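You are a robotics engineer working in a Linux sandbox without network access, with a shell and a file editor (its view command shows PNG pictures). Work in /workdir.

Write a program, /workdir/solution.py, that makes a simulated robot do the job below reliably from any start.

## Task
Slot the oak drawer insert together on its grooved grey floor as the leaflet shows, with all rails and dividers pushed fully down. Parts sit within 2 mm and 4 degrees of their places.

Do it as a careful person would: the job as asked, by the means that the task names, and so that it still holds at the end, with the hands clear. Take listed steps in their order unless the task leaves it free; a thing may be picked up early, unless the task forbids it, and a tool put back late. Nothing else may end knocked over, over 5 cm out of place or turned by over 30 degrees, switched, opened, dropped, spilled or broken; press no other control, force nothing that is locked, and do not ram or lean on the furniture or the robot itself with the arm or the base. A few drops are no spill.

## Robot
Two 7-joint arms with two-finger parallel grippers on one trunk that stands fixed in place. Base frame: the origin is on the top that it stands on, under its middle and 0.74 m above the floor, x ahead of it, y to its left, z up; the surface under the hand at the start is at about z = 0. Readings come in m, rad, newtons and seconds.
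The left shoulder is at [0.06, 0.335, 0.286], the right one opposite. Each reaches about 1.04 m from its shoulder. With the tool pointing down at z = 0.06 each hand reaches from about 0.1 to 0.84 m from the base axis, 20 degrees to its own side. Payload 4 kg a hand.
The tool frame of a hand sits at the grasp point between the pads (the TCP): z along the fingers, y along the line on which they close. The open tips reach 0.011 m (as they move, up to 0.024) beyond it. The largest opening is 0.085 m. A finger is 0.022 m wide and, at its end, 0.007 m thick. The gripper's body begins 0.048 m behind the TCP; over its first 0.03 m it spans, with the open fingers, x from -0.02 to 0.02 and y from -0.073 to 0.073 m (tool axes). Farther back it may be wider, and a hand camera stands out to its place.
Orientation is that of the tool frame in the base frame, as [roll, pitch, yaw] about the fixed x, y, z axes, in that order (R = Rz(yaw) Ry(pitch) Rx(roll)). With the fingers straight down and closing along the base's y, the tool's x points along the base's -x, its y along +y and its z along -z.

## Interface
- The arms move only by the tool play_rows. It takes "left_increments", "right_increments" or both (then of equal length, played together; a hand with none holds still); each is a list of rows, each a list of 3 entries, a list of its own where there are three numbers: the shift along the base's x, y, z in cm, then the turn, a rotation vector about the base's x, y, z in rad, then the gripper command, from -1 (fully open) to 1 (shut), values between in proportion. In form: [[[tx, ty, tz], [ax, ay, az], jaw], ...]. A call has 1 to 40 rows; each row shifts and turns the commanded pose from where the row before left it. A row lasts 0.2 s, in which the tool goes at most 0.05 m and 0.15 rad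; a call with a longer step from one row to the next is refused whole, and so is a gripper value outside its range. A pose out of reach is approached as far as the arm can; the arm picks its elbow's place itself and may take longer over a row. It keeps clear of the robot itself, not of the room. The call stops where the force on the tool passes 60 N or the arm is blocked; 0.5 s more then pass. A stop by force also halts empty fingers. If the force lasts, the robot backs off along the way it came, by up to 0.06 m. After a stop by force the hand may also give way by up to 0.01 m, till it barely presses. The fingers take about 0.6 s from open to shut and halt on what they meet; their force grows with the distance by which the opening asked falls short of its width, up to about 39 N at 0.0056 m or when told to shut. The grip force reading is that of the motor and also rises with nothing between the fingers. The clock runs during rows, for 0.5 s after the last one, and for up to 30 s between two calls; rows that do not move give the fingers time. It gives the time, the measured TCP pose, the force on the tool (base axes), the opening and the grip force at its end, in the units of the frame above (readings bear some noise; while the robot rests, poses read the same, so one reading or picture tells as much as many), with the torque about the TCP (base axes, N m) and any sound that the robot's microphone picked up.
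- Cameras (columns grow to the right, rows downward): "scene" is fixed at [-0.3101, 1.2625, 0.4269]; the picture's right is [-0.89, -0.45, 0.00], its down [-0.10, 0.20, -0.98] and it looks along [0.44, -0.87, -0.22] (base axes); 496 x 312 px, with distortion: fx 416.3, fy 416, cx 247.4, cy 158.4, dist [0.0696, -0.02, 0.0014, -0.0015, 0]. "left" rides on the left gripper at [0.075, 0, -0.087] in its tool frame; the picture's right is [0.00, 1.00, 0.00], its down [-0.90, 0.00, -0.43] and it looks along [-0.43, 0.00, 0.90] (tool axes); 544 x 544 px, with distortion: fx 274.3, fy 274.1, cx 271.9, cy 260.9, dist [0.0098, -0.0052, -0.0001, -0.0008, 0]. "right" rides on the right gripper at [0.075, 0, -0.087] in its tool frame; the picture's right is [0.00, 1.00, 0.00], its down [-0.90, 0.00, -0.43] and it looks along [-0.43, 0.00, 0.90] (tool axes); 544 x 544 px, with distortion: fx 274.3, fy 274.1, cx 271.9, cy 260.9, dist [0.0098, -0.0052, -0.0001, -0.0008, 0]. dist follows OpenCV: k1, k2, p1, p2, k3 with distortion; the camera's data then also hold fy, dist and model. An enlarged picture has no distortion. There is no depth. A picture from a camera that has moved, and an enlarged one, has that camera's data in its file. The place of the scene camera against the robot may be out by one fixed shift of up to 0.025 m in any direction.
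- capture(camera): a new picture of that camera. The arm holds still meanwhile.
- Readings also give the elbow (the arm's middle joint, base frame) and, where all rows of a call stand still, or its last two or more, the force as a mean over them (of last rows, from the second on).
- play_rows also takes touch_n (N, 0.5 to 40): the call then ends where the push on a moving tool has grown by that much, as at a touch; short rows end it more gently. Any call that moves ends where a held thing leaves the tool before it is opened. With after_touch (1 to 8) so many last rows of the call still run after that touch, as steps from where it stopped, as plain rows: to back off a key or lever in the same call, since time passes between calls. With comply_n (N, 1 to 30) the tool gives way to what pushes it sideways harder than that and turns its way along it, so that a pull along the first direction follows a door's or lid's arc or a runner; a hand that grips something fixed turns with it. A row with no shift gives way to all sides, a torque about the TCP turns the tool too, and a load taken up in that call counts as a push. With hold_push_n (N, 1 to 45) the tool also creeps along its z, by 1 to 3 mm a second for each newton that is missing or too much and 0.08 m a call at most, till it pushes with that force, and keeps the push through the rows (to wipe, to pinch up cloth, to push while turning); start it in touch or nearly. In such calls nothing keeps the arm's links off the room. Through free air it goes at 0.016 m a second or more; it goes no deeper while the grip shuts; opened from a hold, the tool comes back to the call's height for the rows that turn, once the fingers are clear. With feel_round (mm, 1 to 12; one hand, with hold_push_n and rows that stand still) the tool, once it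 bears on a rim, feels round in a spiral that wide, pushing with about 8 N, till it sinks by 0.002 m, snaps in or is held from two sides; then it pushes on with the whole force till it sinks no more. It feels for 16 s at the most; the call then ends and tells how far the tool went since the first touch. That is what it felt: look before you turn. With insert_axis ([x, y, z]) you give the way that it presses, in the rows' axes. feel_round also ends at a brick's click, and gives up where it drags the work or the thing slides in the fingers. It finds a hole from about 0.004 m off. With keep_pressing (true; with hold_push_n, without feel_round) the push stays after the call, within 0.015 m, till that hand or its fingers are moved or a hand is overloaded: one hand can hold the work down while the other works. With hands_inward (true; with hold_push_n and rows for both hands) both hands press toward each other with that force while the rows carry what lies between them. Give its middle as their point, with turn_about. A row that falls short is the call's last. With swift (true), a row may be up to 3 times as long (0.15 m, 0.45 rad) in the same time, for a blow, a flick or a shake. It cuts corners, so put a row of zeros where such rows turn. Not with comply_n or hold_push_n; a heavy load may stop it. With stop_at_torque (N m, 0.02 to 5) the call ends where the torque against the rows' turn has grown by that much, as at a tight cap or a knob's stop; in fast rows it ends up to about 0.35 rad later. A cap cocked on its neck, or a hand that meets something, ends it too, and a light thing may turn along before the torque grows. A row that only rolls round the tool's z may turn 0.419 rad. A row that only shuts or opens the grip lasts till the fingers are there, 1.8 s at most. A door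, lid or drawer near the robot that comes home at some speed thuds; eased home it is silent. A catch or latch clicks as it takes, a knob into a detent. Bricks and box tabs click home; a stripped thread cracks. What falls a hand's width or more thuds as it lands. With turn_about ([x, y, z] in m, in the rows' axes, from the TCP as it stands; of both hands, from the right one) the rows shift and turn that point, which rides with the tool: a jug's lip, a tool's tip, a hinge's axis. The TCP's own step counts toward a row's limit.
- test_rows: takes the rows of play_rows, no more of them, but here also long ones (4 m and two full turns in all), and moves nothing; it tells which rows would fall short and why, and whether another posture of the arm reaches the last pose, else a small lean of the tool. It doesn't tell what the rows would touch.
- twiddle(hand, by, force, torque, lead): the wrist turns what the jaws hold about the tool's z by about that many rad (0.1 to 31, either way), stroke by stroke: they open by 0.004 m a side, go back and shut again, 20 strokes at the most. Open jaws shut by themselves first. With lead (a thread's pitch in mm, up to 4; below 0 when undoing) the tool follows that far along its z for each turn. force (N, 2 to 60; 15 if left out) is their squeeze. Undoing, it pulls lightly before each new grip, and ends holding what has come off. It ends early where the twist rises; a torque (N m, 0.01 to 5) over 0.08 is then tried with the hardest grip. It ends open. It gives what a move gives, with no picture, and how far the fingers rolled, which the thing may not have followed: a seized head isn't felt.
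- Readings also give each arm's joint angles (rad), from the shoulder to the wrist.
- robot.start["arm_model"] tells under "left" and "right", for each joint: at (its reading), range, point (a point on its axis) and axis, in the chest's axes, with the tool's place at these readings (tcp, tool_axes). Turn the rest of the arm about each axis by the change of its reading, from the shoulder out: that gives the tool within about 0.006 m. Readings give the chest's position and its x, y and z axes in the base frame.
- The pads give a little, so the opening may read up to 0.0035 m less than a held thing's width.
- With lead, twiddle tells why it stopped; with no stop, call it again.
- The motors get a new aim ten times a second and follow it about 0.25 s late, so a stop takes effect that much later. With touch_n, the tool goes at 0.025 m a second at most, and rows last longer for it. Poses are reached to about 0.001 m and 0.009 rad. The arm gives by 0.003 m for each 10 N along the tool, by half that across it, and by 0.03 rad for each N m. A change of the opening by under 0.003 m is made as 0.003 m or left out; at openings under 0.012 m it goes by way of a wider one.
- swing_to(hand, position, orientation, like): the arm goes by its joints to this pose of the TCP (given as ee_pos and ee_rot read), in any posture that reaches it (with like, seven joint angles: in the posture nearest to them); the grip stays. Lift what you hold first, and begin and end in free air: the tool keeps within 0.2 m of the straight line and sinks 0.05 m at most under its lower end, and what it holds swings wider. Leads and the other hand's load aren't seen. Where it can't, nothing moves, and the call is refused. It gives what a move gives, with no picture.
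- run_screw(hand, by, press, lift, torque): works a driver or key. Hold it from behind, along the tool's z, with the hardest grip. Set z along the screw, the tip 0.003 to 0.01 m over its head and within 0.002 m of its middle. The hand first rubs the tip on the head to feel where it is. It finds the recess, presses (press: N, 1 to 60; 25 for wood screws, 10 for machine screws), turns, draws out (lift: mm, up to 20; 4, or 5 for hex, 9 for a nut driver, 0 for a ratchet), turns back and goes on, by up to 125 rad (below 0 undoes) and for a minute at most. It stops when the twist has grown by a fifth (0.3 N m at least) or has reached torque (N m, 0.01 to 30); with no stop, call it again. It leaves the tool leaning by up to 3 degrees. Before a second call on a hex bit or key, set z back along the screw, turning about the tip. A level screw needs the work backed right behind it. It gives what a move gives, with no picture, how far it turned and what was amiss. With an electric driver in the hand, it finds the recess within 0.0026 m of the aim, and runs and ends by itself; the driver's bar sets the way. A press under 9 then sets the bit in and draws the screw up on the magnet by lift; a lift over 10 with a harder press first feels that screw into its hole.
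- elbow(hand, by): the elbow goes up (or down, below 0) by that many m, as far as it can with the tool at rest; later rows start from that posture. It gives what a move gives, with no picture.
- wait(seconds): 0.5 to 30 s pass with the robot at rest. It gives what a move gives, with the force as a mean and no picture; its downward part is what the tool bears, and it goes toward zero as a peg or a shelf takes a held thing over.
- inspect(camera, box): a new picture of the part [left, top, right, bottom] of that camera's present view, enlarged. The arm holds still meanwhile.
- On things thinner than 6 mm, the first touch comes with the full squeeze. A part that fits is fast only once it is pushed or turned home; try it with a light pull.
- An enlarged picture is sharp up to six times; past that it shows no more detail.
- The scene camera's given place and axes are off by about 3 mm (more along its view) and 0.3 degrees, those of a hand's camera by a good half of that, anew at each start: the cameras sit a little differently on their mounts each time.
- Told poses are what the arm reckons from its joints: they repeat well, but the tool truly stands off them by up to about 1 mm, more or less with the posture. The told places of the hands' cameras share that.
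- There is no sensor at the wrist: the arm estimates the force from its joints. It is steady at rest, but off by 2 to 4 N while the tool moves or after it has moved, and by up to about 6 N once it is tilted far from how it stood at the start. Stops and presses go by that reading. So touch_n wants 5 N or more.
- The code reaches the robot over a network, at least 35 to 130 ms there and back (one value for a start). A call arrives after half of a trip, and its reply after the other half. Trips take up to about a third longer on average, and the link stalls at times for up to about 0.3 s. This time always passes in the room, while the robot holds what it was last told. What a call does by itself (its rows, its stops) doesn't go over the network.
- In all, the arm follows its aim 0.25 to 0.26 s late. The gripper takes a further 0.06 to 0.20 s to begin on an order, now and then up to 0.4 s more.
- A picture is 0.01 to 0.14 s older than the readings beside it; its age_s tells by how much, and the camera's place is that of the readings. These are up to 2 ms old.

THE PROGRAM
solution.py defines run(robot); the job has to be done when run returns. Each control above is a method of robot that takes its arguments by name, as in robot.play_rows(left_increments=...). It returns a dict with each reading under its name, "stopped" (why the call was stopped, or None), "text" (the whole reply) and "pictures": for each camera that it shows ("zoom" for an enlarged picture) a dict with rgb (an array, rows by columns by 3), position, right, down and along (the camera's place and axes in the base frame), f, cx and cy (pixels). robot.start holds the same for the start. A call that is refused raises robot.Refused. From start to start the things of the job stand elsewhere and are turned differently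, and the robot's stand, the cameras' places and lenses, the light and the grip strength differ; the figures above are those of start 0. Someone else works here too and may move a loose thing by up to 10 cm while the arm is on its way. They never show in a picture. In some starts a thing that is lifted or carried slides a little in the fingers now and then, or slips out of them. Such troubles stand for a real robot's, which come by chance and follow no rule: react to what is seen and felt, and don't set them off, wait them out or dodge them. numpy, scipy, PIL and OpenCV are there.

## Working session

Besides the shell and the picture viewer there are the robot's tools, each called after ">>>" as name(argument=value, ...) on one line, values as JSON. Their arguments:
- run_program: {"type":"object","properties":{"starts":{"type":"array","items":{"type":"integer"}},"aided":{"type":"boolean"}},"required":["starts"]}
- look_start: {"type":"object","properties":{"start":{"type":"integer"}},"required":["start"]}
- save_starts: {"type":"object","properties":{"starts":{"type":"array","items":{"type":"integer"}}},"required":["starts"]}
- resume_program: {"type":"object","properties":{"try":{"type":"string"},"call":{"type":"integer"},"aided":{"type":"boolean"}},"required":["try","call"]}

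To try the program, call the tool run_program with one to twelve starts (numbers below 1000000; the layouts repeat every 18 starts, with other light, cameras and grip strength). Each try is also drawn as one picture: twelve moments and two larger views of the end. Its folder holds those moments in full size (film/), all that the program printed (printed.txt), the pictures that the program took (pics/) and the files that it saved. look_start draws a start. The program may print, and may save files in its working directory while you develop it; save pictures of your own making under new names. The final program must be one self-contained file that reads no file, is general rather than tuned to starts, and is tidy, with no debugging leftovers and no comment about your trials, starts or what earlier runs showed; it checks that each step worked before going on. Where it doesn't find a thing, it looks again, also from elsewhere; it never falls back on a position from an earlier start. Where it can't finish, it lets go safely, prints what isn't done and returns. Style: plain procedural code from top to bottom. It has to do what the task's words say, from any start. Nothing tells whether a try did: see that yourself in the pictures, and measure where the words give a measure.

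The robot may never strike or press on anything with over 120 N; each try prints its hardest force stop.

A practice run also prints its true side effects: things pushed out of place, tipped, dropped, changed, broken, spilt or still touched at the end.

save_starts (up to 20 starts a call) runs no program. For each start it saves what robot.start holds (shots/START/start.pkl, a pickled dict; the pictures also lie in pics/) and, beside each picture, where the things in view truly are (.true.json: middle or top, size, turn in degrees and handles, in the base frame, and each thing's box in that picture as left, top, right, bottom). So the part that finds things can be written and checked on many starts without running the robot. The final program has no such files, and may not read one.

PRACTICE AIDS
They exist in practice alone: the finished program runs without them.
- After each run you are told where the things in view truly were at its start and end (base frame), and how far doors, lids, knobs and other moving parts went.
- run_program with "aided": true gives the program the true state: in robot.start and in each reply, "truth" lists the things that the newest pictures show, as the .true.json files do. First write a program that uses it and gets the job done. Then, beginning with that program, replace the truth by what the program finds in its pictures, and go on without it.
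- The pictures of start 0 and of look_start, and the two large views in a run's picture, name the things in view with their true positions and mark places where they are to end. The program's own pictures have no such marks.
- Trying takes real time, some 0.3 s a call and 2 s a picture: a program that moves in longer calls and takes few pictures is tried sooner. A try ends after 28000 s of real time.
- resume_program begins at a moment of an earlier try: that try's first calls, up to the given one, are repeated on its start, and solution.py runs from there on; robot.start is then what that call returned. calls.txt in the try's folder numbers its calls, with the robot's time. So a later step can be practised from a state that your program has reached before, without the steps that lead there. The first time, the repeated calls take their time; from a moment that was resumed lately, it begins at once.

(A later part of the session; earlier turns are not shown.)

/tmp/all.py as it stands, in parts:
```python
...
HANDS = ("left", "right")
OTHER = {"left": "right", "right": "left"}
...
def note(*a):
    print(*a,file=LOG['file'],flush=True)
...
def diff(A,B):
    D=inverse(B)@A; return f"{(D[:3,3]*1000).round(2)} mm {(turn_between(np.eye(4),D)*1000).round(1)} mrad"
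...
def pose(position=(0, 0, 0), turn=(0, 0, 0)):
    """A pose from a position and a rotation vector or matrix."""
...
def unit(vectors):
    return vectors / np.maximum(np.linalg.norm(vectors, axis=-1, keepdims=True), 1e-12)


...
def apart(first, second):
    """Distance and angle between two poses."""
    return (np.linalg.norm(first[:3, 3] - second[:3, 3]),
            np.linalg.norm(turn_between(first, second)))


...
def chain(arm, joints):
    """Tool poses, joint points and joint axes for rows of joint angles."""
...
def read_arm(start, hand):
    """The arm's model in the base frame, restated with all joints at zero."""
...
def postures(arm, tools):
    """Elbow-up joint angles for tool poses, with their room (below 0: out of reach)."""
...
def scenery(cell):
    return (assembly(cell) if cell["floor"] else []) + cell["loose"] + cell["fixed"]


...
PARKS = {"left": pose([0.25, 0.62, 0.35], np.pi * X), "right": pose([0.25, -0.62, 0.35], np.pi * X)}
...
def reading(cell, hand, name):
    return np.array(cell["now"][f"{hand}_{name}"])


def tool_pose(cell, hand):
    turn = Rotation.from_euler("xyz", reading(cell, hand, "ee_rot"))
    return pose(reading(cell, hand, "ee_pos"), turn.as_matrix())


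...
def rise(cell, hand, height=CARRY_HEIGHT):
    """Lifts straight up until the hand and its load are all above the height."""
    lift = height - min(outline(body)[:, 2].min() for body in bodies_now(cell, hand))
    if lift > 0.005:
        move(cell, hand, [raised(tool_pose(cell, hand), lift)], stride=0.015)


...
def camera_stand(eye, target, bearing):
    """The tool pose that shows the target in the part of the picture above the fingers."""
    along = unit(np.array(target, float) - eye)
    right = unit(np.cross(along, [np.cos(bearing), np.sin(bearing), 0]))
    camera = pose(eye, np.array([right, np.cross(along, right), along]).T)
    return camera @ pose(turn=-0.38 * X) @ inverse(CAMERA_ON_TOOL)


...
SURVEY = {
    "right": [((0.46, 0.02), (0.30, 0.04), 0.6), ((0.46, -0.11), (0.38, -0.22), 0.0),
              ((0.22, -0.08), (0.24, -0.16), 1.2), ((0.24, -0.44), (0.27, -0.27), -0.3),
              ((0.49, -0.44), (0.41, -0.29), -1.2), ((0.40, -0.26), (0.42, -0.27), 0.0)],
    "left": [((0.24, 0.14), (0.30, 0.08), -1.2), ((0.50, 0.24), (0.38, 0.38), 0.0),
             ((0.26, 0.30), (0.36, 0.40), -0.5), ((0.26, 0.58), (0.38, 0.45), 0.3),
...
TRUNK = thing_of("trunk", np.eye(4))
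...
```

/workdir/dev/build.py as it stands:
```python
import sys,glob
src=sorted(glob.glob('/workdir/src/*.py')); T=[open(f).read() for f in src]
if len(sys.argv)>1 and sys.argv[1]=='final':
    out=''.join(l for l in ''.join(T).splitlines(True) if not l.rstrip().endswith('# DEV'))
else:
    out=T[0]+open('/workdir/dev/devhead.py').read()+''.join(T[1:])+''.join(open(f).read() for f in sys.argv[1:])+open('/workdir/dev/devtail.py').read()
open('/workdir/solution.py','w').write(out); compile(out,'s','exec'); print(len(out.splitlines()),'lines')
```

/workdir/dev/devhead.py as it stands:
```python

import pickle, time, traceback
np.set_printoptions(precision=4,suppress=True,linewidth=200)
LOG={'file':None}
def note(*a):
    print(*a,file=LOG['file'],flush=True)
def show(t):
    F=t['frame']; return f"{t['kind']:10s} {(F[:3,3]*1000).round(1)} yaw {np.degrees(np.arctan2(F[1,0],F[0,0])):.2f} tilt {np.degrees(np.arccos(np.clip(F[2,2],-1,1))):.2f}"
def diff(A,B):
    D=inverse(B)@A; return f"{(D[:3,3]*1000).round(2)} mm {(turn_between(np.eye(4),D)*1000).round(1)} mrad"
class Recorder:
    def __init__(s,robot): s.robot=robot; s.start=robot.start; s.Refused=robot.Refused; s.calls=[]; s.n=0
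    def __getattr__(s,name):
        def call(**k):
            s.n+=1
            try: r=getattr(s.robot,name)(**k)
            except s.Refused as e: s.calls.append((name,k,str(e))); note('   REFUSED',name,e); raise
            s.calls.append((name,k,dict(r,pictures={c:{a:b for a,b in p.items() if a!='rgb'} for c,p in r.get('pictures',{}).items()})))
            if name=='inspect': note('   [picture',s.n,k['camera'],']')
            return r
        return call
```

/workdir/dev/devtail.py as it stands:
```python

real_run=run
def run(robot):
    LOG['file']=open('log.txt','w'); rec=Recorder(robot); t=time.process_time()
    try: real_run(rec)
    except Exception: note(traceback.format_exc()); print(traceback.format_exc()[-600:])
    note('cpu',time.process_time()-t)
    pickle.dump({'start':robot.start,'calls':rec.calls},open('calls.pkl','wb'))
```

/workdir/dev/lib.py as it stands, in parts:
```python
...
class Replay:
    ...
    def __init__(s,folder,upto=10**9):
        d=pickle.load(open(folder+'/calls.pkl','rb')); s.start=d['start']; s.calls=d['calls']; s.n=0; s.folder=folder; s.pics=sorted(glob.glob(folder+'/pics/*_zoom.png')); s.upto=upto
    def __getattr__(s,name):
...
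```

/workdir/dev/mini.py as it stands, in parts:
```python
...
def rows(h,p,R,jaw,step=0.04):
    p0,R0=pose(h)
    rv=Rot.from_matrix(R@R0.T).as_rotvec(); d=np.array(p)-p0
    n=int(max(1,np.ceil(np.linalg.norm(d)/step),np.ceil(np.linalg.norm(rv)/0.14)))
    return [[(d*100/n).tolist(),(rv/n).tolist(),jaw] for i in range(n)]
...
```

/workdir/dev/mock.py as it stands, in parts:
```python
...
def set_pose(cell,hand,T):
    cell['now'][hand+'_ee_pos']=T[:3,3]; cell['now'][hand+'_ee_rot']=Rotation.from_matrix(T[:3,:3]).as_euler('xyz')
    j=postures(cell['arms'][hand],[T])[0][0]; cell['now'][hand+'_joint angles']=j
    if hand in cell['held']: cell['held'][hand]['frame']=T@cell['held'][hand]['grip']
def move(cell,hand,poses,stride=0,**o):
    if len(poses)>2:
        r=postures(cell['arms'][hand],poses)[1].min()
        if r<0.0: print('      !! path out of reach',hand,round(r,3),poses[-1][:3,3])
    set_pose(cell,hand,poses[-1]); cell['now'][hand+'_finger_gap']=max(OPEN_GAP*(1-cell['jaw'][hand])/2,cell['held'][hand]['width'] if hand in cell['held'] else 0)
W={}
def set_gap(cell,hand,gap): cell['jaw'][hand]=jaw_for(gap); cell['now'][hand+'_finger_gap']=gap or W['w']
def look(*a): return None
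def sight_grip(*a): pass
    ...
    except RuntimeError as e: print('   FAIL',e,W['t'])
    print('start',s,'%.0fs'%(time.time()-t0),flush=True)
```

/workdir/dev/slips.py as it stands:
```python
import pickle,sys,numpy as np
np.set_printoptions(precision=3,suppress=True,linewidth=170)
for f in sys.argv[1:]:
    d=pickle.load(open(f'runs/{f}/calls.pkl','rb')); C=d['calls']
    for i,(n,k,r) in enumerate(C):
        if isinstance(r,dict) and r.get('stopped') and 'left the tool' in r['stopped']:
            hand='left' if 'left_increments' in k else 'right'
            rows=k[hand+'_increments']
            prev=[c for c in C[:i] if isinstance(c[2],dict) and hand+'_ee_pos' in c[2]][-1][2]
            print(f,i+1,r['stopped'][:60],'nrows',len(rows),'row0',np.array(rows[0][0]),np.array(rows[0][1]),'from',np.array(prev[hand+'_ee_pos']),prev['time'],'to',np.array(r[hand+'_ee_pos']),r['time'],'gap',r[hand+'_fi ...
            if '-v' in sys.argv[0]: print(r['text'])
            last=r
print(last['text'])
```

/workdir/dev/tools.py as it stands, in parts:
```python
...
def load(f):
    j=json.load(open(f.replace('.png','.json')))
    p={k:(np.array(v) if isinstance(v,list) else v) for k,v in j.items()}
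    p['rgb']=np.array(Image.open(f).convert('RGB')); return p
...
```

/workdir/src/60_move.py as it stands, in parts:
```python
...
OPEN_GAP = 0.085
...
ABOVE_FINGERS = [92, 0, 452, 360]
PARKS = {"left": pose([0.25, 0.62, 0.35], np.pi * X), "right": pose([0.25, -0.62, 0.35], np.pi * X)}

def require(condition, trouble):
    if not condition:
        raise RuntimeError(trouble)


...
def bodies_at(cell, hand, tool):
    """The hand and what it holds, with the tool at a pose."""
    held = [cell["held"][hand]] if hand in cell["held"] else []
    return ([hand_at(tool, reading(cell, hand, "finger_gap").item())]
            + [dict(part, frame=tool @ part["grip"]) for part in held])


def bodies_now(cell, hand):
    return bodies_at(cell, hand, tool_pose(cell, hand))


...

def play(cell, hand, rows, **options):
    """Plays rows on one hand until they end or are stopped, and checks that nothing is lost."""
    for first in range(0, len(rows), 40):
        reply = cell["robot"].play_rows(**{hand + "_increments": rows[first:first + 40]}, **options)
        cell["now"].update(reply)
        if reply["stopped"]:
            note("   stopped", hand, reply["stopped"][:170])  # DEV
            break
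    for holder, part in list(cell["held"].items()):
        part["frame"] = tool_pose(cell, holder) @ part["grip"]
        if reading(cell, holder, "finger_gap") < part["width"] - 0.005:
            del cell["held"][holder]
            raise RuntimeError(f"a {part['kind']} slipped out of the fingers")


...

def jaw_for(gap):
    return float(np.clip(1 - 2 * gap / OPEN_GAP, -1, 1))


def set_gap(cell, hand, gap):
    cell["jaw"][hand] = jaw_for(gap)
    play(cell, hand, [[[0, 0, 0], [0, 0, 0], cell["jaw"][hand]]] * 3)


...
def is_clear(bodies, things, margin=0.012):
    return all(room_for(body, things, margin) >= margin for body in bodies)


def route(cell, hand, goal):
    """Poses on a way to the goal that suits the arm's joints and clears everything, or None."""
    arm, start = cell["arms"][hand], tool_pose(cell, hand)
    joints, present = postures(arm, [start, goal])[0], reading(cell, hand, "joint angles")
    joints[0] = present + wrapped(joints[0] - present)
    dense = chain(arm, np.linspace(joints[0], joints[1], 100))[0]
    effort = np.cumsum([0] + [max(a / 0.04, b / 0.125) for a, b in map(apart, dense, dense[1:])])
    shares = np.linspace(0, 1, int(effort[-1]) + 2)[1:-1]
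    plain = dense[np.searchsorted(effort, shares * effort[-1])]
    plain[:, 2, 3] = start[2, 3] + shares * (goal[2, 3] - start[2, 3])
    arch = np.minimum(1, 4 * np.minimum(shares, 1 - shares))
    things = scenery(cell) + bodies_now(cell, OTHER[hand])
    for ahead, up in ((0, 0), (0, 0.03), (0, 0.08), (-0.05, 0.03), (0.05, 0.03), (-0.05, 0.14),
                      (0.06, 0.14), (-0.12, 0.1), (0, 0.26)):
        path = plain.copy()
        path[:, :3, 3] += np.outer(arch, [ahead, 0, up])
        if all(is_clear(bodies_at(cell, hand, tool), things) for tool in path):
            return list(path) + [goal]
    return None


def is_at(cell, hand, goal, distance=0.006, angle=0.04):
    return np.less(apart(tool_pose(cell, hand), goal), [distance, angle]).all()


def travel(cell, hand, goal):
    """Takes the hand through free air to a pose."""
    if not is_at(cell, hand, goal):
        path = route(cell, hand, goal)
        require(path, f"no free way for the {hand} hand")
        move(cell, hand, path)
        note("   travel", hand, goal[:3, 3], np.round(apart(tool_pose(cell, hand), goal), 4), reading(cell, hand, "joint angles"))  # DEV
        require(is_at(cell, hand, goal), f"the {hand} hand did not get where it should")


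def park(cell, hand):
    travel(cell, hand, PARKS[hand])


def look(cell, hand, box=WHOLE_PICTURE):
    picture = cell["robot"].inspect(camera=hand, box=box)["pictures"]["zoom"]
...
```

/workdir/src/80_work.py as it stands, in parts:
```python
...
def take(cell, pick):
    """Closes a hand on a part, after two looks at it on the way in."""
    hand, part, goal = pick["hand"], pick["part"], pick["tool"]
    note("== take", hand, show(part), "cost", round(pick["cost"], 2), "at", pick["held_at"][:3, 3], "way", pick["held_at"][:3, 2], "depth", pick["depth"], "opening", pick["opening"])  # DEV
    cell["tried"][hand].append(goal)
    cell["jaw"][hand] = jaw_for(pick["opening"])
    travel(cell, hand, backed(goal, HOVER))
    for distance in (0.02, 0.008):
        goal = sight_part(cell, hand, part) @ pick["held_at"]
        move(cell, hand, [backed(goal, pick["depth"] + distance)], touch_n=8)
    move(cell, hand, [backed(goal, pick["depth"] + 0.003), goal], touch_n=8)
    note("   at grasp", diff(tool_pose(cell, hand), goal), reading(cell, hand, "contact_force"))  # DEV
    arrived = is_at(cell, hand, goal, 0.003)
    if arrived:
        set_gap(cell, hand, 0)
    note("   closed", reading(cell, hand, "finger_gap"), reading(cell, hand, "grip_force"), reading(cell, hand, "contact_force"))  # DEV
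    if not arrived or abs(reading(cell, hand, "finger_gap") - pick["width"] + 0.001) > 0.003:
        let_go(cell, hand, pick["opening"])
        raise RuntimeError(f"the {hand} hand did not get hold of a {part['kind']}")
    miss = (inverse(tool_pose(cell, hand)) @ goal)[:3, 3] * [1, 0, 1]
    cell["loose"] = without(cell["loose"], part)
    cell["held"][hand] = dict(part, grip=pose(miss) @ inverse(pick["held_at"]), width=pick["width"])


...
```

View /workdir/runs/010_start10/film.png

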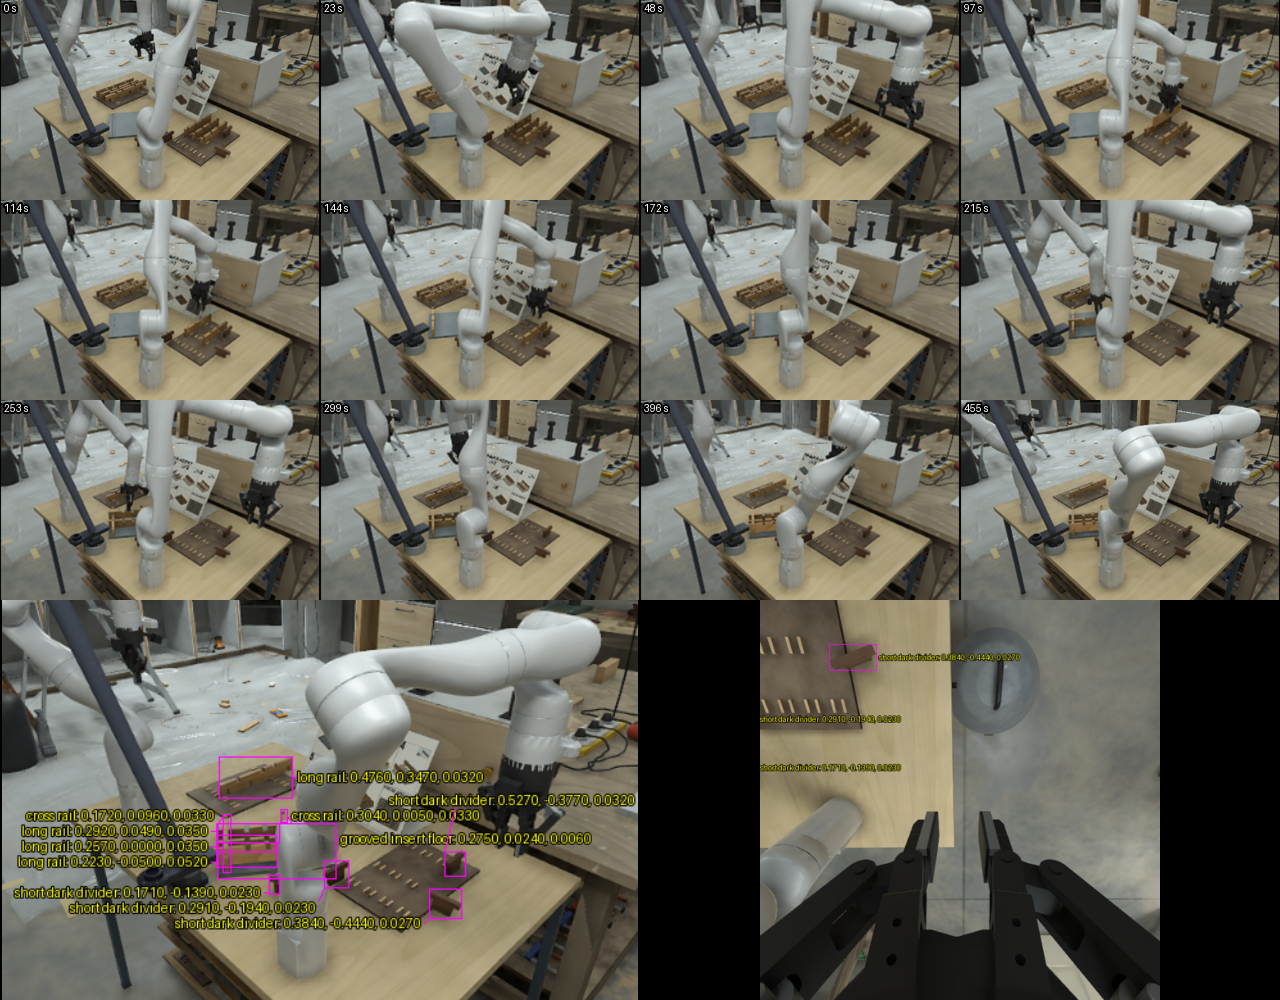

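View /workdir/runs/010_start2/film.png

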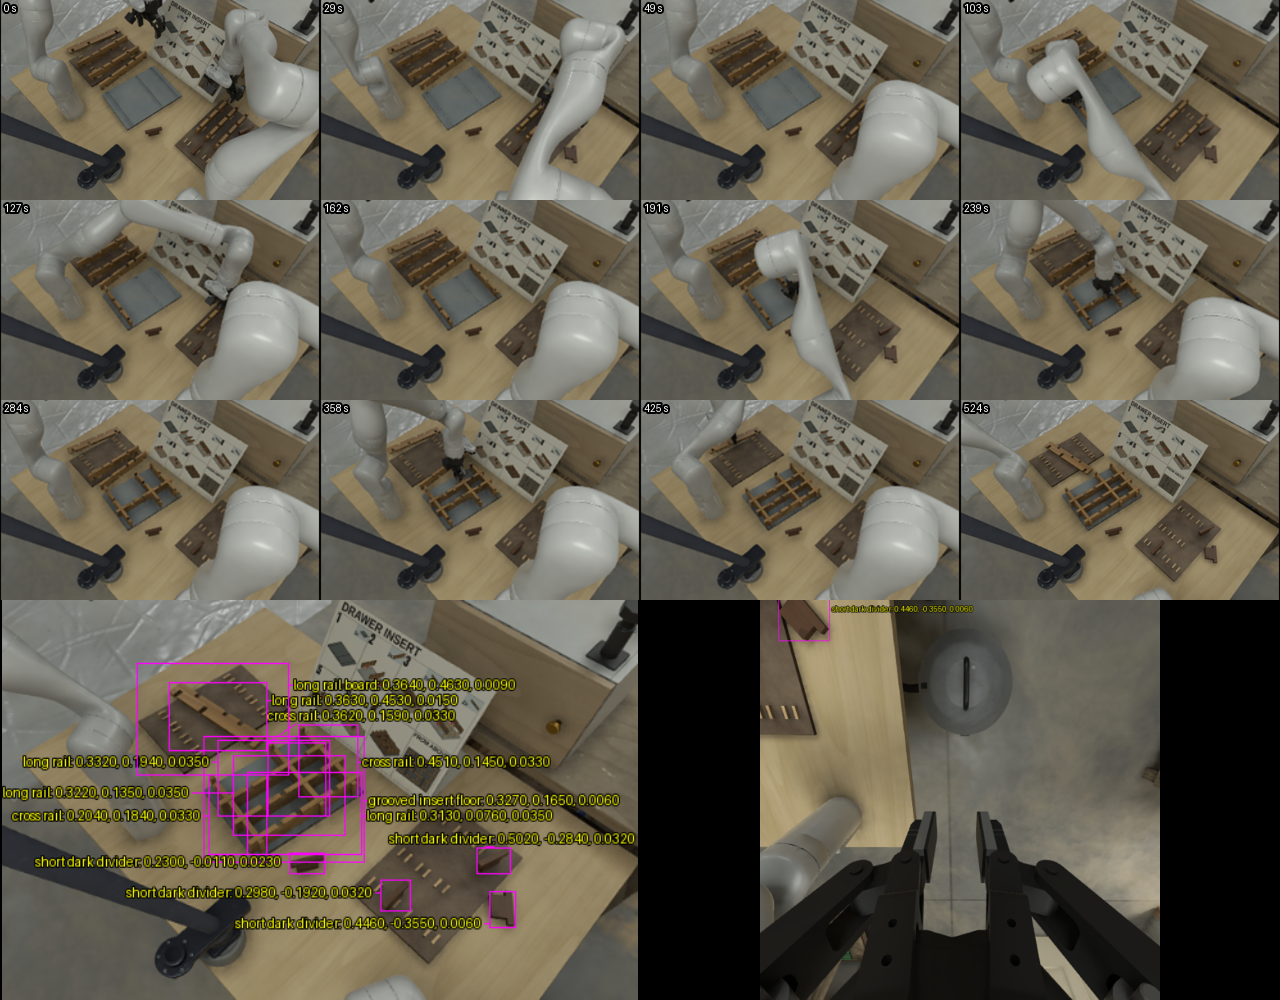

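```bash
cd /workdir
cat > dev/exS.py <<'EOF'

def run(robot):
    cell = {"robot": robot, "now": dict(robot.start), "floor": None, "fixed": [TRUNK], "loose": [],
            "seated": {}, "held": {}, "surveys": 0, "jaw": dict.fromkeys(HANDS, -1.0),
            "arms": {hand: read_arm(robot.start, hand) for hand in HANDS},
            "mounts": {hand: np.eye(4) for hand in HANDS}, "tried": {hand: [] for hand in HANDS}}
    for hand in HANDS:
        rise(cell, hand, 0.36)
    def swing(hand, goal):
        like, room = postures(cell["arms"][hand], [goal])
        t0 = cell["now"]["time"]; j0 = reading(cell, hand, "joint angles"); w=time.time(); T0=tool_pose(cell,hand)
        path = chain(cell["arms"][hand], np.linspace(j0, like[0], 30))[0][:, :3, 3]
        line = unit(goal[:3,3]-T0[:3,3]); off=np.linalg.norm(np.cross(path-T0[:3,3], line),axis=1).max(); sink=min(T0[2,3],goal[2,3])-path[:,2].min()
        try:
            r = robot.swing_to(hand=hand, position=goal[:3, 3].tolist(), orientation=Rotation.from_matrix(goal[:3, :3]).as_euler("xyz").tolist(), like=like[0].tolist())
        except robot.Refused as e:
            note('refused', like, room, 'off',round(off,3),'sink',round(sink,3)); return
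        cell["now"].update(r)
        note(hand, 'dt', round(r["time"] - t0, 1), 'real', round(time.time()-w,1), 'dq', round(np.abs(like[0]-j0).max(), 2), 'off',round(off,3),'sink',round(sink,3), 'err', np.round(apart(tool_pose(cell, hand), goal), 4), 'j-like', (reading(cell, hand, "joint angles") - like[0]).round(2), r["stopped"])
        return r
    for hand in HANDS: r = swing(hand, PARKS[hand])
    note(r['text'] if r else '')
    for hand, stands in SURVEY.items():
        for eye, target, bearing in stands:
            swing(hand, camera_stand([*eye, 0.46], [*target, 0.02], bearing))
        swing(hand, PARKS[hand])
    for hand,s in (("left",1),("right",-1)):
        for xy, yaw in (((0.42, 0.42), 0), ((0.3, 0.1), 1.5), ((0.3, 0.1), -1.5), ((0.42,0.42),2.5), ((0.3,-0.1),0), ((0.25,0.62),0), ((0.35,-0.2),0), ((0.35,-0.2),0.1)):
            swing(hand, pose([xy[0], s*xy[1], 0.2], yaw*Z) @ pose(turn=np.pi*X))
        swing(hand, PARKS[hand])
EOF
python3 dev/build.py dev/exS.py
```

```text
1534 lines
```

>>> run_program(starts=[3], aided=true)

```text
start 3: the program ran to its end; ended at 193 s after 36 calls; force stops 0; side effects: none; picture: runs/011_start3/film.png
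truly, at the start (base frame, m): grooved insert floor middle [0.385, 0.121, 0.006], turned -90.0 degrees; cross rail middle [0.437, -0.171, 0.034], turned 5.0 degrees; cross rail middle [0.441, -0.221, 0.034], turned 5.0 degrees; cross rail middle [0.445, -0.271, 0.034], turned 5.0 degrees; long rail middle [0.425, 0.52, 0.032], turned 0.0 degrees; long rail middle [0.425, 0.47, 0.032], turned 0.0 degrees; long rail middle [0.425, 0.42, 0.032], turned 0.0 degrees; long rail middle [0.348, 0.347, 0.032], turned -5.0 degrees; short dark divider middle [0.199, 0.016, 0.023], turned -58.0 degrees; short dark divider middle [0.209, -0.084, 0.023], turned 44.0 degrees; short dark divider middle [0.245, -0.275, 0.032], turned -169.0 degrees; short dark divider middle [0.454, -0.342, 0.032], turned 82.0 degrees; cross rail board middle [0.399, -0.249, 0.009], turned -85.0 degrees; small carcass door middle [0.779, -0.061, 0.191], turned to 0.0 degrees (shut 0.0, open 100.0); drawer insert leaflet middle [0.631, 0.098, 0.133], turned -91.0 degrees; long rail board middle [0.425, 0.445, 0.009], turned -90.0 degrees
truly, at the end (base frame, m): grooved insert floor middle [0.385, 0.121, 0.006], turned -90.0 degrees; cross rail middle [0.437, -0.171, 0.034], turned 5.0 degrees; cross rail middle [0.441, -0.221, 0.034], turned 5.0 degrees; cross rail middle [0.445, -0.271, 0.034], turned 5.0 degrees; long rail middle [0.425, 0.52, 0.032], turned 0.0 degrees; long rail middle [0.425, 0.47, 0.032], turned 0.0 degrees; long rail middle [0.425, 0.42, 0.032], turned 0.0 degrees; long rail middle [0.348, 0.347, 0.032], turned -5.0 degrees; short dark divider middle [0.199, 0.016, 0.023], turned -58.0 degrees; short dark divider middle [0.209, -0.084, 0.023], turned 44.0 degrees;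 short dark divider middle [0.245, -0.275, 0.032], turned -169.0 degrees; short dark divider middle [0.454, -0.342, 0.032], turned 82.0 degrees; long rail board middle [0.425, 0.445, 0.009], turned -90.0 degrees
truly, parts that move: small carcass door turns from 0 (shut) to 100 (open) degrees: 0 at the start, 0 to 0 on the way, 0 at the end; front right foot stem slides from 0 (shut) to 10 (open) mm: -0 at the start, -0 to -0 on the way, -0 at the end; front right foot turns from 0 (shut) to 720 (open) degrees: -0 at the start, -0 to -0 on the way, -0 at the end
```

```bash
cd /workdir && cat runs/011_start3/log.txt | cut -c1-250
```

```text
left dt 5.3 real 4.8 dq 1.8 off 0.071 sink 0.039 err [0.0005 0.0037] j-like [-0.09  0.01 -0.1  -0.01  0.01  0.   -0.01] None
right dt 5.0 real 5.3 dq 1.48 off 0.102 sink 0.0 err [0.0006 0.0056] j-like [ 0.04 -0.    0.04  0.   -0.01  0.    0.  ] None
time: 12.8
left_ee_pos: [0.2503, 0.62, 0.3502]
left_ee_rot: [3.139, 0.0, 0.0]
left_contact_force: [-0.7, -2.1, 0.3]
left_wrist_torque: [0.4, -0.01, -0.07]
left_finger_gap: 0.0851
left_grip_force: 0.0
left_joint angles: [-1.084, 0.091, -0.099, 1.625, 0.007, 1.429, 0.984]
left_elbow: [0.0728, 0.3659, 0.7049]
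right_ee_pos: [0.2495, -0.62, 0.3504]
right_ee_rot: [-3.14, -0.002, -0.005]
right_contact_force: [0.0, 0.2, 0.2]
right_wrist_torque: [0.07, 0.05, -0.07]
right_finger_gap: 0.0851
right_grip_force: 0.0
right_joint angles: [-0.958, 0.082, 0.042, 1.632, -0.005, 1.426, 0.997]
right_elbow: [0.076, -0.3617, 0.7049]
chest position: [-0.0, -0.0001, 0.2859]
chest axes: [[1.0, 0.0, 0.0], [0.0, 1.0, 0.0], [0.0, 0.0, 1.0]]
right dt 4.8 real 4.7 dq 1.57 off 0.151 sink -0.0 err [0.0006 0.004 ] j-like [-0.02 -0.   -0.03  0.01  0.01 -0.01 -0.01] None
right dt 2.5 real 2.8 dq 0.62 off 0.005 sink 0.002 err [0.0003 0.0023] j-like [ 0.01 -0.    0.02  0.   -0.01 -0.    0.01] None
right dt 3.2 real 3.2 dq 0.8 off 0.019 sink -0.0 err [0.0002 0.0044] j-like [-0.06  0.   -0.05 -0.   -0.01 -0.    0.02] None
right dt 6.1 real 6.2 dq 2.11 off 0.039 sink 0.005 err [0.0002 0.0046] j-like [-0.01  0.   -0.01 -0.    0.    0.    0.  ] None
right dt 6.0 real 6.2 dq 1.81 off 0.057 sink 0.0 err [0.0006 0.0068] j-like [-0.01  0.   -0.02 -0.    0.01 -0.   -0.  ] None
right dt 2.7 real 3.1 dq 0.71 off 0.015 sink -0.0 err [0.0007 0.0036] j-like [-0.02 -0.   -0.02 -0.   -0.    0.    0.01] None
right dt 4.5 real 4.6 dq 1.29 off 0.06 sink 0.0 err [0.0004 0.0041] j-like [ 0.08 -0.    0.09  0.   -0.01 -0.    0.01] None
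left dt 4.7 real 5.0 dq 1.65 off 0.1 sink -0.0 err [0.0002 0.0024] j-like [-0.01  0.   -0.   -0.   -0.    0.    0.  ] None
left dt 3.7 real 3.7 dq 1.03 off 0.015 sink -0.001 err [0.0006 0.0038] j-like [ 0.01 -0.    0.01  0.   -0.01 -0.    0.  ] None
left dt 3.0 real 3.0 dq 0.88 off 0.031 sink -0.0 err [0.0008 0.0053] j-like [-0.   -0.    0.   -0.    0.    0.    0.01] None
left dt 5.0 real 5.5 dq 1.74 off 0.017 sink 0.006 err [0.0007 0.0057] j-like [ 0.1  0.   0.1  0.   0.   0.  -0. ] None
left dt 6.1 real 6.6 dq 1.88 off 0.032 sink -0.0 err [0.0004 0.0025] j-like [ 0.01 -0.    0.01  0.   -0.   -0.    0.  ] None
left dt 4.2 real 4.6 dq 1.19 off 0.009 sink 0.0 err [0.0003 0.0038] j-like [-0.03 -0.   -0.03  0.   -0.   -0.    0.  ] None
left dt 2.5 real 2.8 dq 0.64 off 0.02 sink 0.0 err [0.0004 0.0041] j-like [ 0.01  0.    0.02 -0.   -0.    0.    0.01] None
left dt 2.9 real 3.3 dq 0.75 off 0.033 sink -0.0 err [0.0008 0.0042] j-like [-0.  0. -0. -0.  0.  0. -0.] None
left dt 8.0 real 7.8 dq 2.51 off 0.045 sink -0.0 err [0.0004 0.0037] j-like [-0.02  0.   -0.02 -0.    0.    0.   -0.  ] None
left dt 9.3 real 9.5 dq 3.0 off 0.0 sink -0.0 err [0.0007 0.0057] j-like [ 0.01 -0.    0.01  0.   -0.   -0.   -0.01] None
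left dt 9.4 real 10.0 dq 2.98 off 0.044 sink -0.0 err [0.0005 0.0047] j-like [ 0.    0.    0.01 -0.   -0.01  0.    0.01] None
left dt 4.3 real 4.7 dq 1.3 off 0.097 sink -0.0 err [0.0005 0.0069] j-like [-0.    0.   -0.   -0.    0.    0.01 -0.01] None
left dt 6.7 real 6.9 dq 2.06 off 0.211 sink 0.0 err [0.0004 0.0021] j-like [ 0.04 -0.    0.04  0.   -0.01 -0.    0.01] None
left dt 6.6 real 6.8 dq 2.07 off 0.261 sink -0.0 err [0.0004 0.002 ] j-like [ 0.  0.  0.  0.  0. -0.  0.] None
left dt 1.1 real 1.3 dq 0.1 off 0.001 sink 0.001 err [0.0002 0.0037] j-like [ 0.01 -0.    0.02  0.   -0.02 -0.    0.01] None
left dt 7.3 real 7.3 dq 2.16 off 0.259 sink -0.0 err [0.0006 0.0032] j-like [ 0.09 -0.    0.1   0.   -0.01  0.    0.01] None
right dt 2.8 real 3.6 dq 0.76 off 0.033 sink 0.0 err [0.0007 0.0026] j-like [-0.02  0.   -0.02 -0.    0.01  0.   -0.01] None
right dt 3.4 real 3.2 dq 1.02 off 0.045 sink 0.0 err [0.0004 0.0056] j-like [ 0.01  0.    0.   -0.    0.01  0.   -0.  ] None
right dt 9.3 real 9.2 dq 3.0 off 0.0 sink -0.0 err [0.0006 0.0027] j-like [ 0.05 -0.    0.06  0.   -0.01 -0.    0.02] None
right dt 15.1 real 15.0 dq 4.99 off 0.044 sink -0.0 err [0.0005 0.0019] j-like [-0.02  0.   -0.03 -0.    0.01  0.   -0.01] None
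right dt 11.7 real 11.8 dq 3.8 off 0.096 sink 0.0 err [0.0004 0.0078] j-like [ 0.01  0.    0.02 -0.   -0.    0.    0.01] None
right dt 6.6 real 6.4 dq 2.06 off 0.211 sink -0.0 err [0.0004 0.0034] j-like [ 0.02  0.    0.02 -0.   -0.    0.01  0.  ] None
right dt 9.5 real 8.6 dq 2.07 off 0.261 sink -0.0 err [0.0014 0.0047] j-like [-0.    0.   -0.   -0.    0.    0.   -0.01] None
right dt 1.0 real 1.1 dq 0.11 off 0.0 sink 0.0 err [0.0005 0.0021] j-like [-0.01  0.   -0.03 -0.    0.02  0.   -0.01] None
right dt 6.5 real 6.4 dq 2.05 off 0.259 sink 0.001 err [0.0005 0.0019] j-like [ 0.09 -0.01  0.1   0.01 -0.01 -0.    0.01] None
cpu 0.28898463700000004
```

```bash
cd /workdir && grep -n -B32 -A3 "\-89\. " runs/010_start3/log.txt | cut -c1-150; grep -n -B8 -A3 "88.6" runs/010_start10/log.txt | cut -c1-150; ls runs/010_start3/pics | head -5; ls runs/010_start3/pics | wc -l
```

```text
353-   [picture 286 left ]
354-   grip [-0.12 -1.17 -0.07] mm [ 0.1 -0.7  0.6] mrad [0.77 0.13]
355-== slot left ('divider', -70, 60) 0.09 0.026000000000000002
356-   travel left [0.4452 0.1907 0.1518] [0.0011 0.0066] [ 0.435  0.428  0.122  1.871 -0.065  0.85  -0.288]
357-   [picture 288 left ]
358-   grip [ 1.05 -0.08 -0.  ] mm [0.  0.7 1. ] mrad [0.73 0.13]
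359-   floor [-0.83 -1.3   0.55] mm [-1.4 -0.2 -0.5] mrad 0.79 seat [0.16 0.12 0.  ] mm [-0.   0.  -1.9] mrad
360-   [picture 290 left ]
361-   grip [ 0.08 -0.41 -0.11] mm [0.  0.4 0.4] mrad [0.74 0.13]
362-   floor [-0.22  0.2   0.41] mm [-1.6 -1.7 -0.1] mrad 0.75 seat [-0.01  0.14  0.  ] mm [-0. -0. -1.] mrad
363-      down [ -0.15   0.78 -53.92] mm [0.  2.9 2. ] mrad 0 [ 1.1 -1.8  0.4]
364-      down [ -0.05   0.17 -51.22] mm [0.  2.9 2. ] mrad 0.3 [-1.2 -2.5  1.4]
365-      down [ -0.24  -0.93 -48.02] mm [ 0.  -7.1  2. ] mrad 0.1 [-0.1 -2.4 -0.3]
366-      down [ -0.73   0.26 -45.42] mm [0.  5.9 3. ] mrad 0.5 [-0.1 -0.3  2.2]
367-      down [ -0.13   0.16 -42.12] mm [ 0.   1.9 -7. ] mrad 0.2 [ 0.1 -0.1  1.1]
368-      down [  0.08   0.15 -39.82] mm [-7.  -5.1  2. ] mrad 0.9 [-1.2 -0.6  1.1]
369-      down [  0.08   0.25 -35.32] mm [7.2 1.9 2. ] mrad 0 [-0.9 -1.2  0.4]
370-      down [  0.39  -0.46 -33.02] mm [ 2.2 -5.1  2. ] mrad 0.7 [-0.9 -0.1 -0.7]
371-      down [ -0.81   0.14 -30.82] mm [-5.  2. -7.] mrad 1.5 [ 1.  -1.2  0.1]
372-      down [ -0.3    0.23 -27.52] mm [ 6.2 -0.1  2. ] mrad 1.2 [ 0.4 -2.3 -0.5]
373-      down [  0.31   0.23 -24.22] mm [-5.   1.9  2. ] mrad 0.9 [-0.5 -1.7 -0.8]
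374-      down [ -0.49  -0.48 -21.12] mm [-5.  -0.1  2. ] mrad 0.8 [ 0.1 -2.9 -2.3]
375-      down [  0.12   0.62 -18.22] mm [ 7.2 -0.1 -7. ] mrad 0.9 [-0.2 -0.3 -0.3]
376-      down [  0.42  -0.39 -15.52] mm [-5.  -0.1  2. ] mrad 1.2 [-0.2 -1.9  0. ]
377-      down [  0.03   0.21 -12.22] mm [ 7.2 -0.1  4. ] mrad 0.9 [-1.  -1.9  1. ]
378-      down [-0.47 -0.1  -9.62] mm [-5.   0.9  2. ] mrad 1.3 [ 0.8 -3.4  1.4]
379-      down [ 0.04 -0.4  -6.32] mm [-0.  -5.1 -7. ] mrad 1.0 [-1.7 -1.7 -0.5]
380-      down [ 0.15  0.19 -3.22] mm [2.2 6.9 2. ] mrad 0.9 [0.3 0.3 3.1]
381-      down [-0.25 -0.11 -0.52] mm [ 0.  -5.1  2. ] mrad 1.2 [ 0.5 -2.5  0. ]
382-      down [-0.05 -0.11 -0.32] mm [-5.  -0.1  2. ] mrad 4.0 [ 0.2 -2.2  6.8]
383-      down [ 0.05  0.29 -0.22] mm [ 2.2 -0.1 -5. ] mrad 6.9 [-4.4 -0.7 15.6]
384-   [picture 313 left ]
385:   grip [ 1.65 -0.16 -2.91] mm [ -0.4 -89.    3.4] mrad [0.83 0.13]
386-   floor [0.07 0.38 0.54] mm [-2.7 -0.3  1. ] mrad 0.75 seat [0.09 0.19 0.  ] mm [0.  0.  0.9] mrad
387-   attempt 0 height -2.2
388-   travel left [0.25 0.62 0.35] [0.0015 0.0036] [-0.59   0.082  0.443  1.644 -0.035  1.424  1.033]
196-   sight [ 1.16  0.   -0.21] mm [ 0.2  1.8 -0.5] mrad 0.91 [('f', 0.93, 0.32), ('c', 0.76, 0.23), ('l', 0.8, 0.4), ('l', 0.76, 0.46), ('l', 0.83, 
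197-   at grasp [0.57 0.57 0.02] mm [-5.6  3.6 -0.7] mrad [ 0.1 -0.8  0.1]
198-   closed 0.012 40.8 [-0.1 -1.   0.5]
199-   [picture 159 left ]
200-   grip [-0.44  0.36 -1.11] mm [-0.1  1.4 -2.7] mrad [0.79 0.35]
201-== slot left ('long rail', 0, 30) 0.03 0.026000000000000002
202-   travel left [0.2617 0.071  0.169 ] [0.0007 0.0048] [ 1.042  0.403  0.26   1.888 -0.164  1.119 -0.089]
203-   [picture 161 left ]
204:   grip [-3.81  0.59 -4.8 ] mm [-0.7 88.6 -0.5] mrad [0.73 0.31]
205-   floor [-0.2   0.6   0.08] mm [-1.9  0.5  1.5] mrad 0.81 seat [-0.07  0.02  0.  ] mm [0.  0.  0.4] mrad
206-   [picture 163 left ]
207-   grip [ 0.41 -0.12  0.51] mm [ 0.1 -2.4 -0. ] mrad [0.82 0.31]
000_left.json
000_left.png
000_right.json
000_right.png
000_scene.json
194
```

```bash
cd /workdir && ls runs/010_start3/pics | sed -n '6,12p'; cat > dev/pics.py <<'EOF'
"""pics.py FOLDER n n n ... : sheet of the program's pictures by call number"""
import sys,pickle,glob,cv2,numpy as np
f='/workdir/runs/'+sys.argv[1]; d=pickle.load(open(f+'/calls.pkl','rb')); P=sorted(glob.glob(f+'/pics/*_zoom.png'))
idx=[i+1 for i,c in enumerate(d['calls']) if c[0]=='inspect']
ims=[]
for n in map(int,sys.argv[2:]):
    im=cv2.imread(P[idx.index(n)]).astype(np.float32); im=np.clip(im*200/np.percentile(im,95),0,255).astype(np.uint8)
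    cv2.putText(im,str(n),(5,20),0,0.7,(0,0,255),2); ims.append(im)
c=min(3,len(ims))
while len(ims)%c: ims.append(ims[0]*0)
cv2.imwrite('/tmp/p.png',np.vstack([np.hstack(ims[i:i+c]) for i in range(0,len(ims),c)]))
EOF
python3 dev/pics.py 010_start3 290 313
```

```text
000_scene.png
006_zoom.json
006_zoom.png
009_zoom.json
009_zoom.png
011_zoom.json
011_zoom.png
```

View /tmp/p.png

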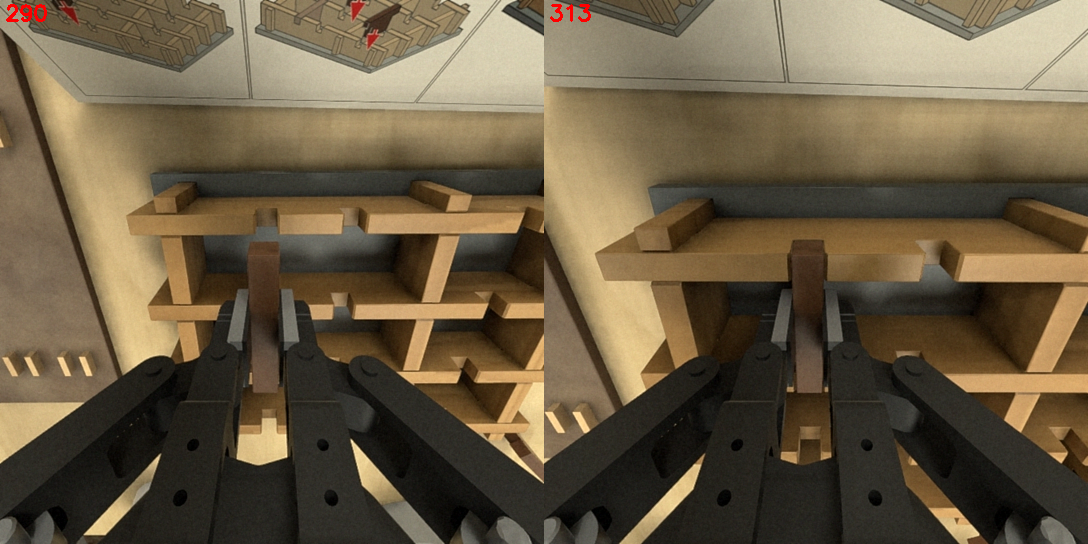

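```bash
cd /workdir && python3 - <<'EOF'
import re
p='src/60_move.py'; s=open(p).read()
a=s.index('def play(cell'); b=s.index('def move(cell')
s=s[:a]+'''def record(cell, reply):
    """Takes in the readings after a move, and checks that nothing has been lost."""
    cell["now"].update(reply)
    if reply["stopped"]:  # DEV
        note("   stopped", reply["stopped"][:170])  # DEV
    for hand, part in list(cell["held"].items()):
        part["frame"] = tool_pose(cell, hand) @ part["grip"]
        if reading(cell, hand, "finger_gap") < part["width"] - 0.005:
            del cell["held"][hand]
            raise RuntimeError(f"a {part['kind']} slipped out of the fingers")


def play(cell, hand, rows, **options):
    for first in range(0, len(rows), 40):
        record(cell, cell["robot"].play_rows(**{hand + "_increments": rows[first:first + 40]}, **options))
        if cell["now"]["stopped"]:
            break


'''+s[b:]
a=s.index('def route(cell'); b=s.index('def is_at(')
s=s[:a]+'''def leg_is_clear(cell, hand, start, end, things):
    """Whether a swing from one posture to another stays near the straight line and hits nothing."""
    tools = chain(cell["arms"][hand], np.linspace(start, end, 60))[0]
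    points = tools[:, :3, 3]
    if (np.linalg.norm(points - np.linspace(points[0], points[-1], 60), axis=1).max() > 0.15
            or points[:, 2].min() < points[[0, -1], 2].min() - 0.035):
        return False
    effort = np.cumsum([max(a / 0.03, b / 0.125) for a, b in map(apart, tools, tools[1:])])
    return all(is_clear(bodies_at(cell, hand, tool), things)
               for tool in tools[1:][np.diff(effort // 1, prepend=0) > 0])


def route(cell, hand, goal):
    """The tool poses and postures to swing through on a free way to the goal, or None."""
    arm, start = cell["arms"][hand], tool_pose(cell, hand)
    present, final = reading(cell, hand, "joint angles"), postures(arm, [goal])[0][0]
    things = scenery(cell) + bodies_now(cell, OTHER[hand])
    for legs, ahead, up in DETOURS:
        tools = chain(arm, np.linspace(present, final, legs + 1)[1:])[0]
        tools[:, 2, 3] = np.linspace(start[2, 3], goal[2, 3], legs + 1)[1:]
        tools[:-1, :3, 3] += [ahead, 0, up]
        tools[-1] = goal
        joints, room = postures(arm, tools)
        if room.min() > 0 and all(leg_is_clear(cell, hand, *leg, things)
                                  for leg in zip([present, *joints], joints)):
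            return list(zip(tools, joints))
    return None


'''+s[b:]
a=s.index('def travel(cell'); b=s.index('def park(')
s=s[:a]+'''def travel(cell, hand, goal):
    """Takes the hand through free air to a pose, with the elbow up."""
    if is_at(cell, hand, goal):
        return
    way = route(cell, hand, goal)
    require(way, f"no free way for the {hand} hand")
    for tool, joints in way:
        angles = Rotation.from_matrix(tool[:3, :3]).as_euler("xyz")
        record(cell, cell["robot"].swing_to(hand=hand, position=tool[:3, 3].tolist(),
                                            orientation=angles.tolist(), like=joints.tolist()))
        note("   travel", hand, tool[:3, 3], np.round(apart(tool_pose(cell, hand), tool), 4), (reading(cell, hand, "joint angles") - joints).round(1), cell["now"]["time"])  # DEV
        require(is_at(cell, hand, tool), f"the {hand} hand did not get where it should")


'''+s[b:]
s=s.replace('''PARKS = {''','''DETOURS = [(1, 0, 0), (2, 0, 0.02), (3, 0, 0.03), (3, 0, 0.08), (3, -0.05, 0.03), (3, 0.05, 0.03),
           (3, -0.05, 0.14), (3, 0.06, 0.14), (4, -0.12, 0.1), (4, 0, 0.26)]
PARKS = {''')
open(p,'w').write(s)
p='src/80_work.py'; s=open(p).read()
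s=s.replace('''    cell["jaw"][hand] = jaw_for(pick["opening"])
    travel(''','''    set_gap(cell, hand, pick["opening"])
    travel(''')
open(p,'w').write(s)
p='src/60_move.py'; s=open(p).read()
s=s.replace('''def jaw_for(gap):
    return float(np.clip(1 - 2 * gap / OPEN_GAP, -1, 1))


def set_gap(cell, hand, gap):
    cell["jaw"][hand] = jaw_for(gap)
''','''def set_gap(cell, hand, gap):
    cell["jaw"][hand] = float(np.clip(1 - 2 * gap / OPEN_GAP, -1, 1))
''')
open(p,'w').write(s)
p='dev/mock.py'; s=open(p).read()
s=s.replace("def set_gap(cell,hand,gap): cell['jaw'][hand]=jaw_for(gap);","def set_gap(cell,hand,gap): cell['jaw'][hand]=1-2*gap/OPEN_GAP;")
s=s.replace("def look(*a)","""def travel(cell,hand,goal):
    if is_at(cell,hand,goal): return
    way=route(cell,hand,goal); require(way,'no way '+hand); W['legs']=W.get('legs',[])+[len(way)]; set_pose(cell,hand,goal)
def look(*a)""")
s=s.replace("print('start',s,","print('start',s,np.bincount(W.pop('legs')),")
open(p,'w').write(s)
EOF
(python3 dev/mock.py 0 1 2 3 4 5 6 7 8 > /tmp/m1.txt 2>&1 &  python3 dev/mock.py 9 10 11 12 13 14 15 16 17 > /tmp/m2.txt 2>&1; wait); cat /tmp/m1.txt /tmp/m2.txt
```

```text
    divider l:w72 x0 d10 l29 m4 c4.6 -> r:top x0 d20 l0 m7 c0.2 1s
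start 0 [ 0 16  4  7] 3s
start 1 [ 0 20  2  2] 3s
    long rail l:w45 x7 d10 l0 m7 c3.1 -> r:top x-45 d20 l0 m7 c0.4 0s
    divider r:w72 x0 d10 l14 m7 c3.8 -> l:top x-6 d12 l14 m3 c1.5 1s
start 2 [ 0 23  4  3  1] 3s
start 3 [ 0 19  4  3] 2s
    divider l:w72 x0 d10 l0 m7 c3.5 -> r:top x0 d12 l0 m7 c0.3 1s
start 4 [ 0 21  4  3] 3s
    long rail l:top x7 d20 l0 m7 c1.1 0s
    divider l:w72 x0 d10 l14 m4 c4.3 -> r:top x0 d20 l0 m7 c0.2 1s
start 5 [ 0 18  7  4] 3s
   FAIL no way right ['r:top x0 d20 l0 m7 c0.0']
start 6 [0 2 0 1] 0s
    long rail l:w45 x2 d10 l14 m7 c3.4 -> r:top x57 d20 l0 m7 c0.8 0s
start 7 [ 0 20  5  4  1] 2s
    long rail l:w45 x2 d10 l14 m7 c3.3 -> r:top x-45 d20 l0 m4 c0.8 0s
start 8 [ 0 18  5  4] 3s
start 9 [ 0 18  6  1] 2s
    long rail l:top x-39 d5 l14 m3 c2.5 1s
    long rail l:top x7 d4 l0 m3 c2.6 0s
start 10 [ 0 20  4  0  1] 3s
    long rail l:w45 x7 d10 l0 m7 c3.2 -> r:top x-45 d20 l0 m7 c0.4 0s
start 11 [ 0 18  8  6] 3s
    divider r:w72 x0 d10 l29 m7 c4.5 -> l:top x0 d20 l0 m7 c0.3 1s
start 12 [ 0 23  5  1] 2s
   FAIL no way right ['r:top x0 d20 l0 m7 c0.0']
start 13 [0 1] 0s
    long rail l:w45 x7 d10 l0 m7 c3.3 -> r:top x-45 d20 l0 m7 c0.4 0s
    divider l:w72 x0 d10 l14 m7 c3.8 -> r:top x0 d20 l0 m7 c0.0 0s
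start 14 [ 0 17 12  5] 2s
    long rail l:w45 x-95 d7 l14 m2 c6.3 -> r:top x7 d20 l0 m7 c0.0 0s
    divider l:w72 x0 d10 l0 m7 c3.5 -> r:top x0 d12 l0 m7 c0.3 1s
start 15 [ 0 20  7  5] 3s
    long rail l:w45 x7 d10 l0 m7 c3.0 -> r:top x-45 d20 l0 m7 c0.8 0s
start 16 [ 0 13  6  8  2] 2s
    long rail l:top x103 d20 l0 m7 c1.9 1s
    long rail l:top x-45 d20 l0 m7 c1.9 0s
start 17 [ 0 17  6  2  2] 3s
```

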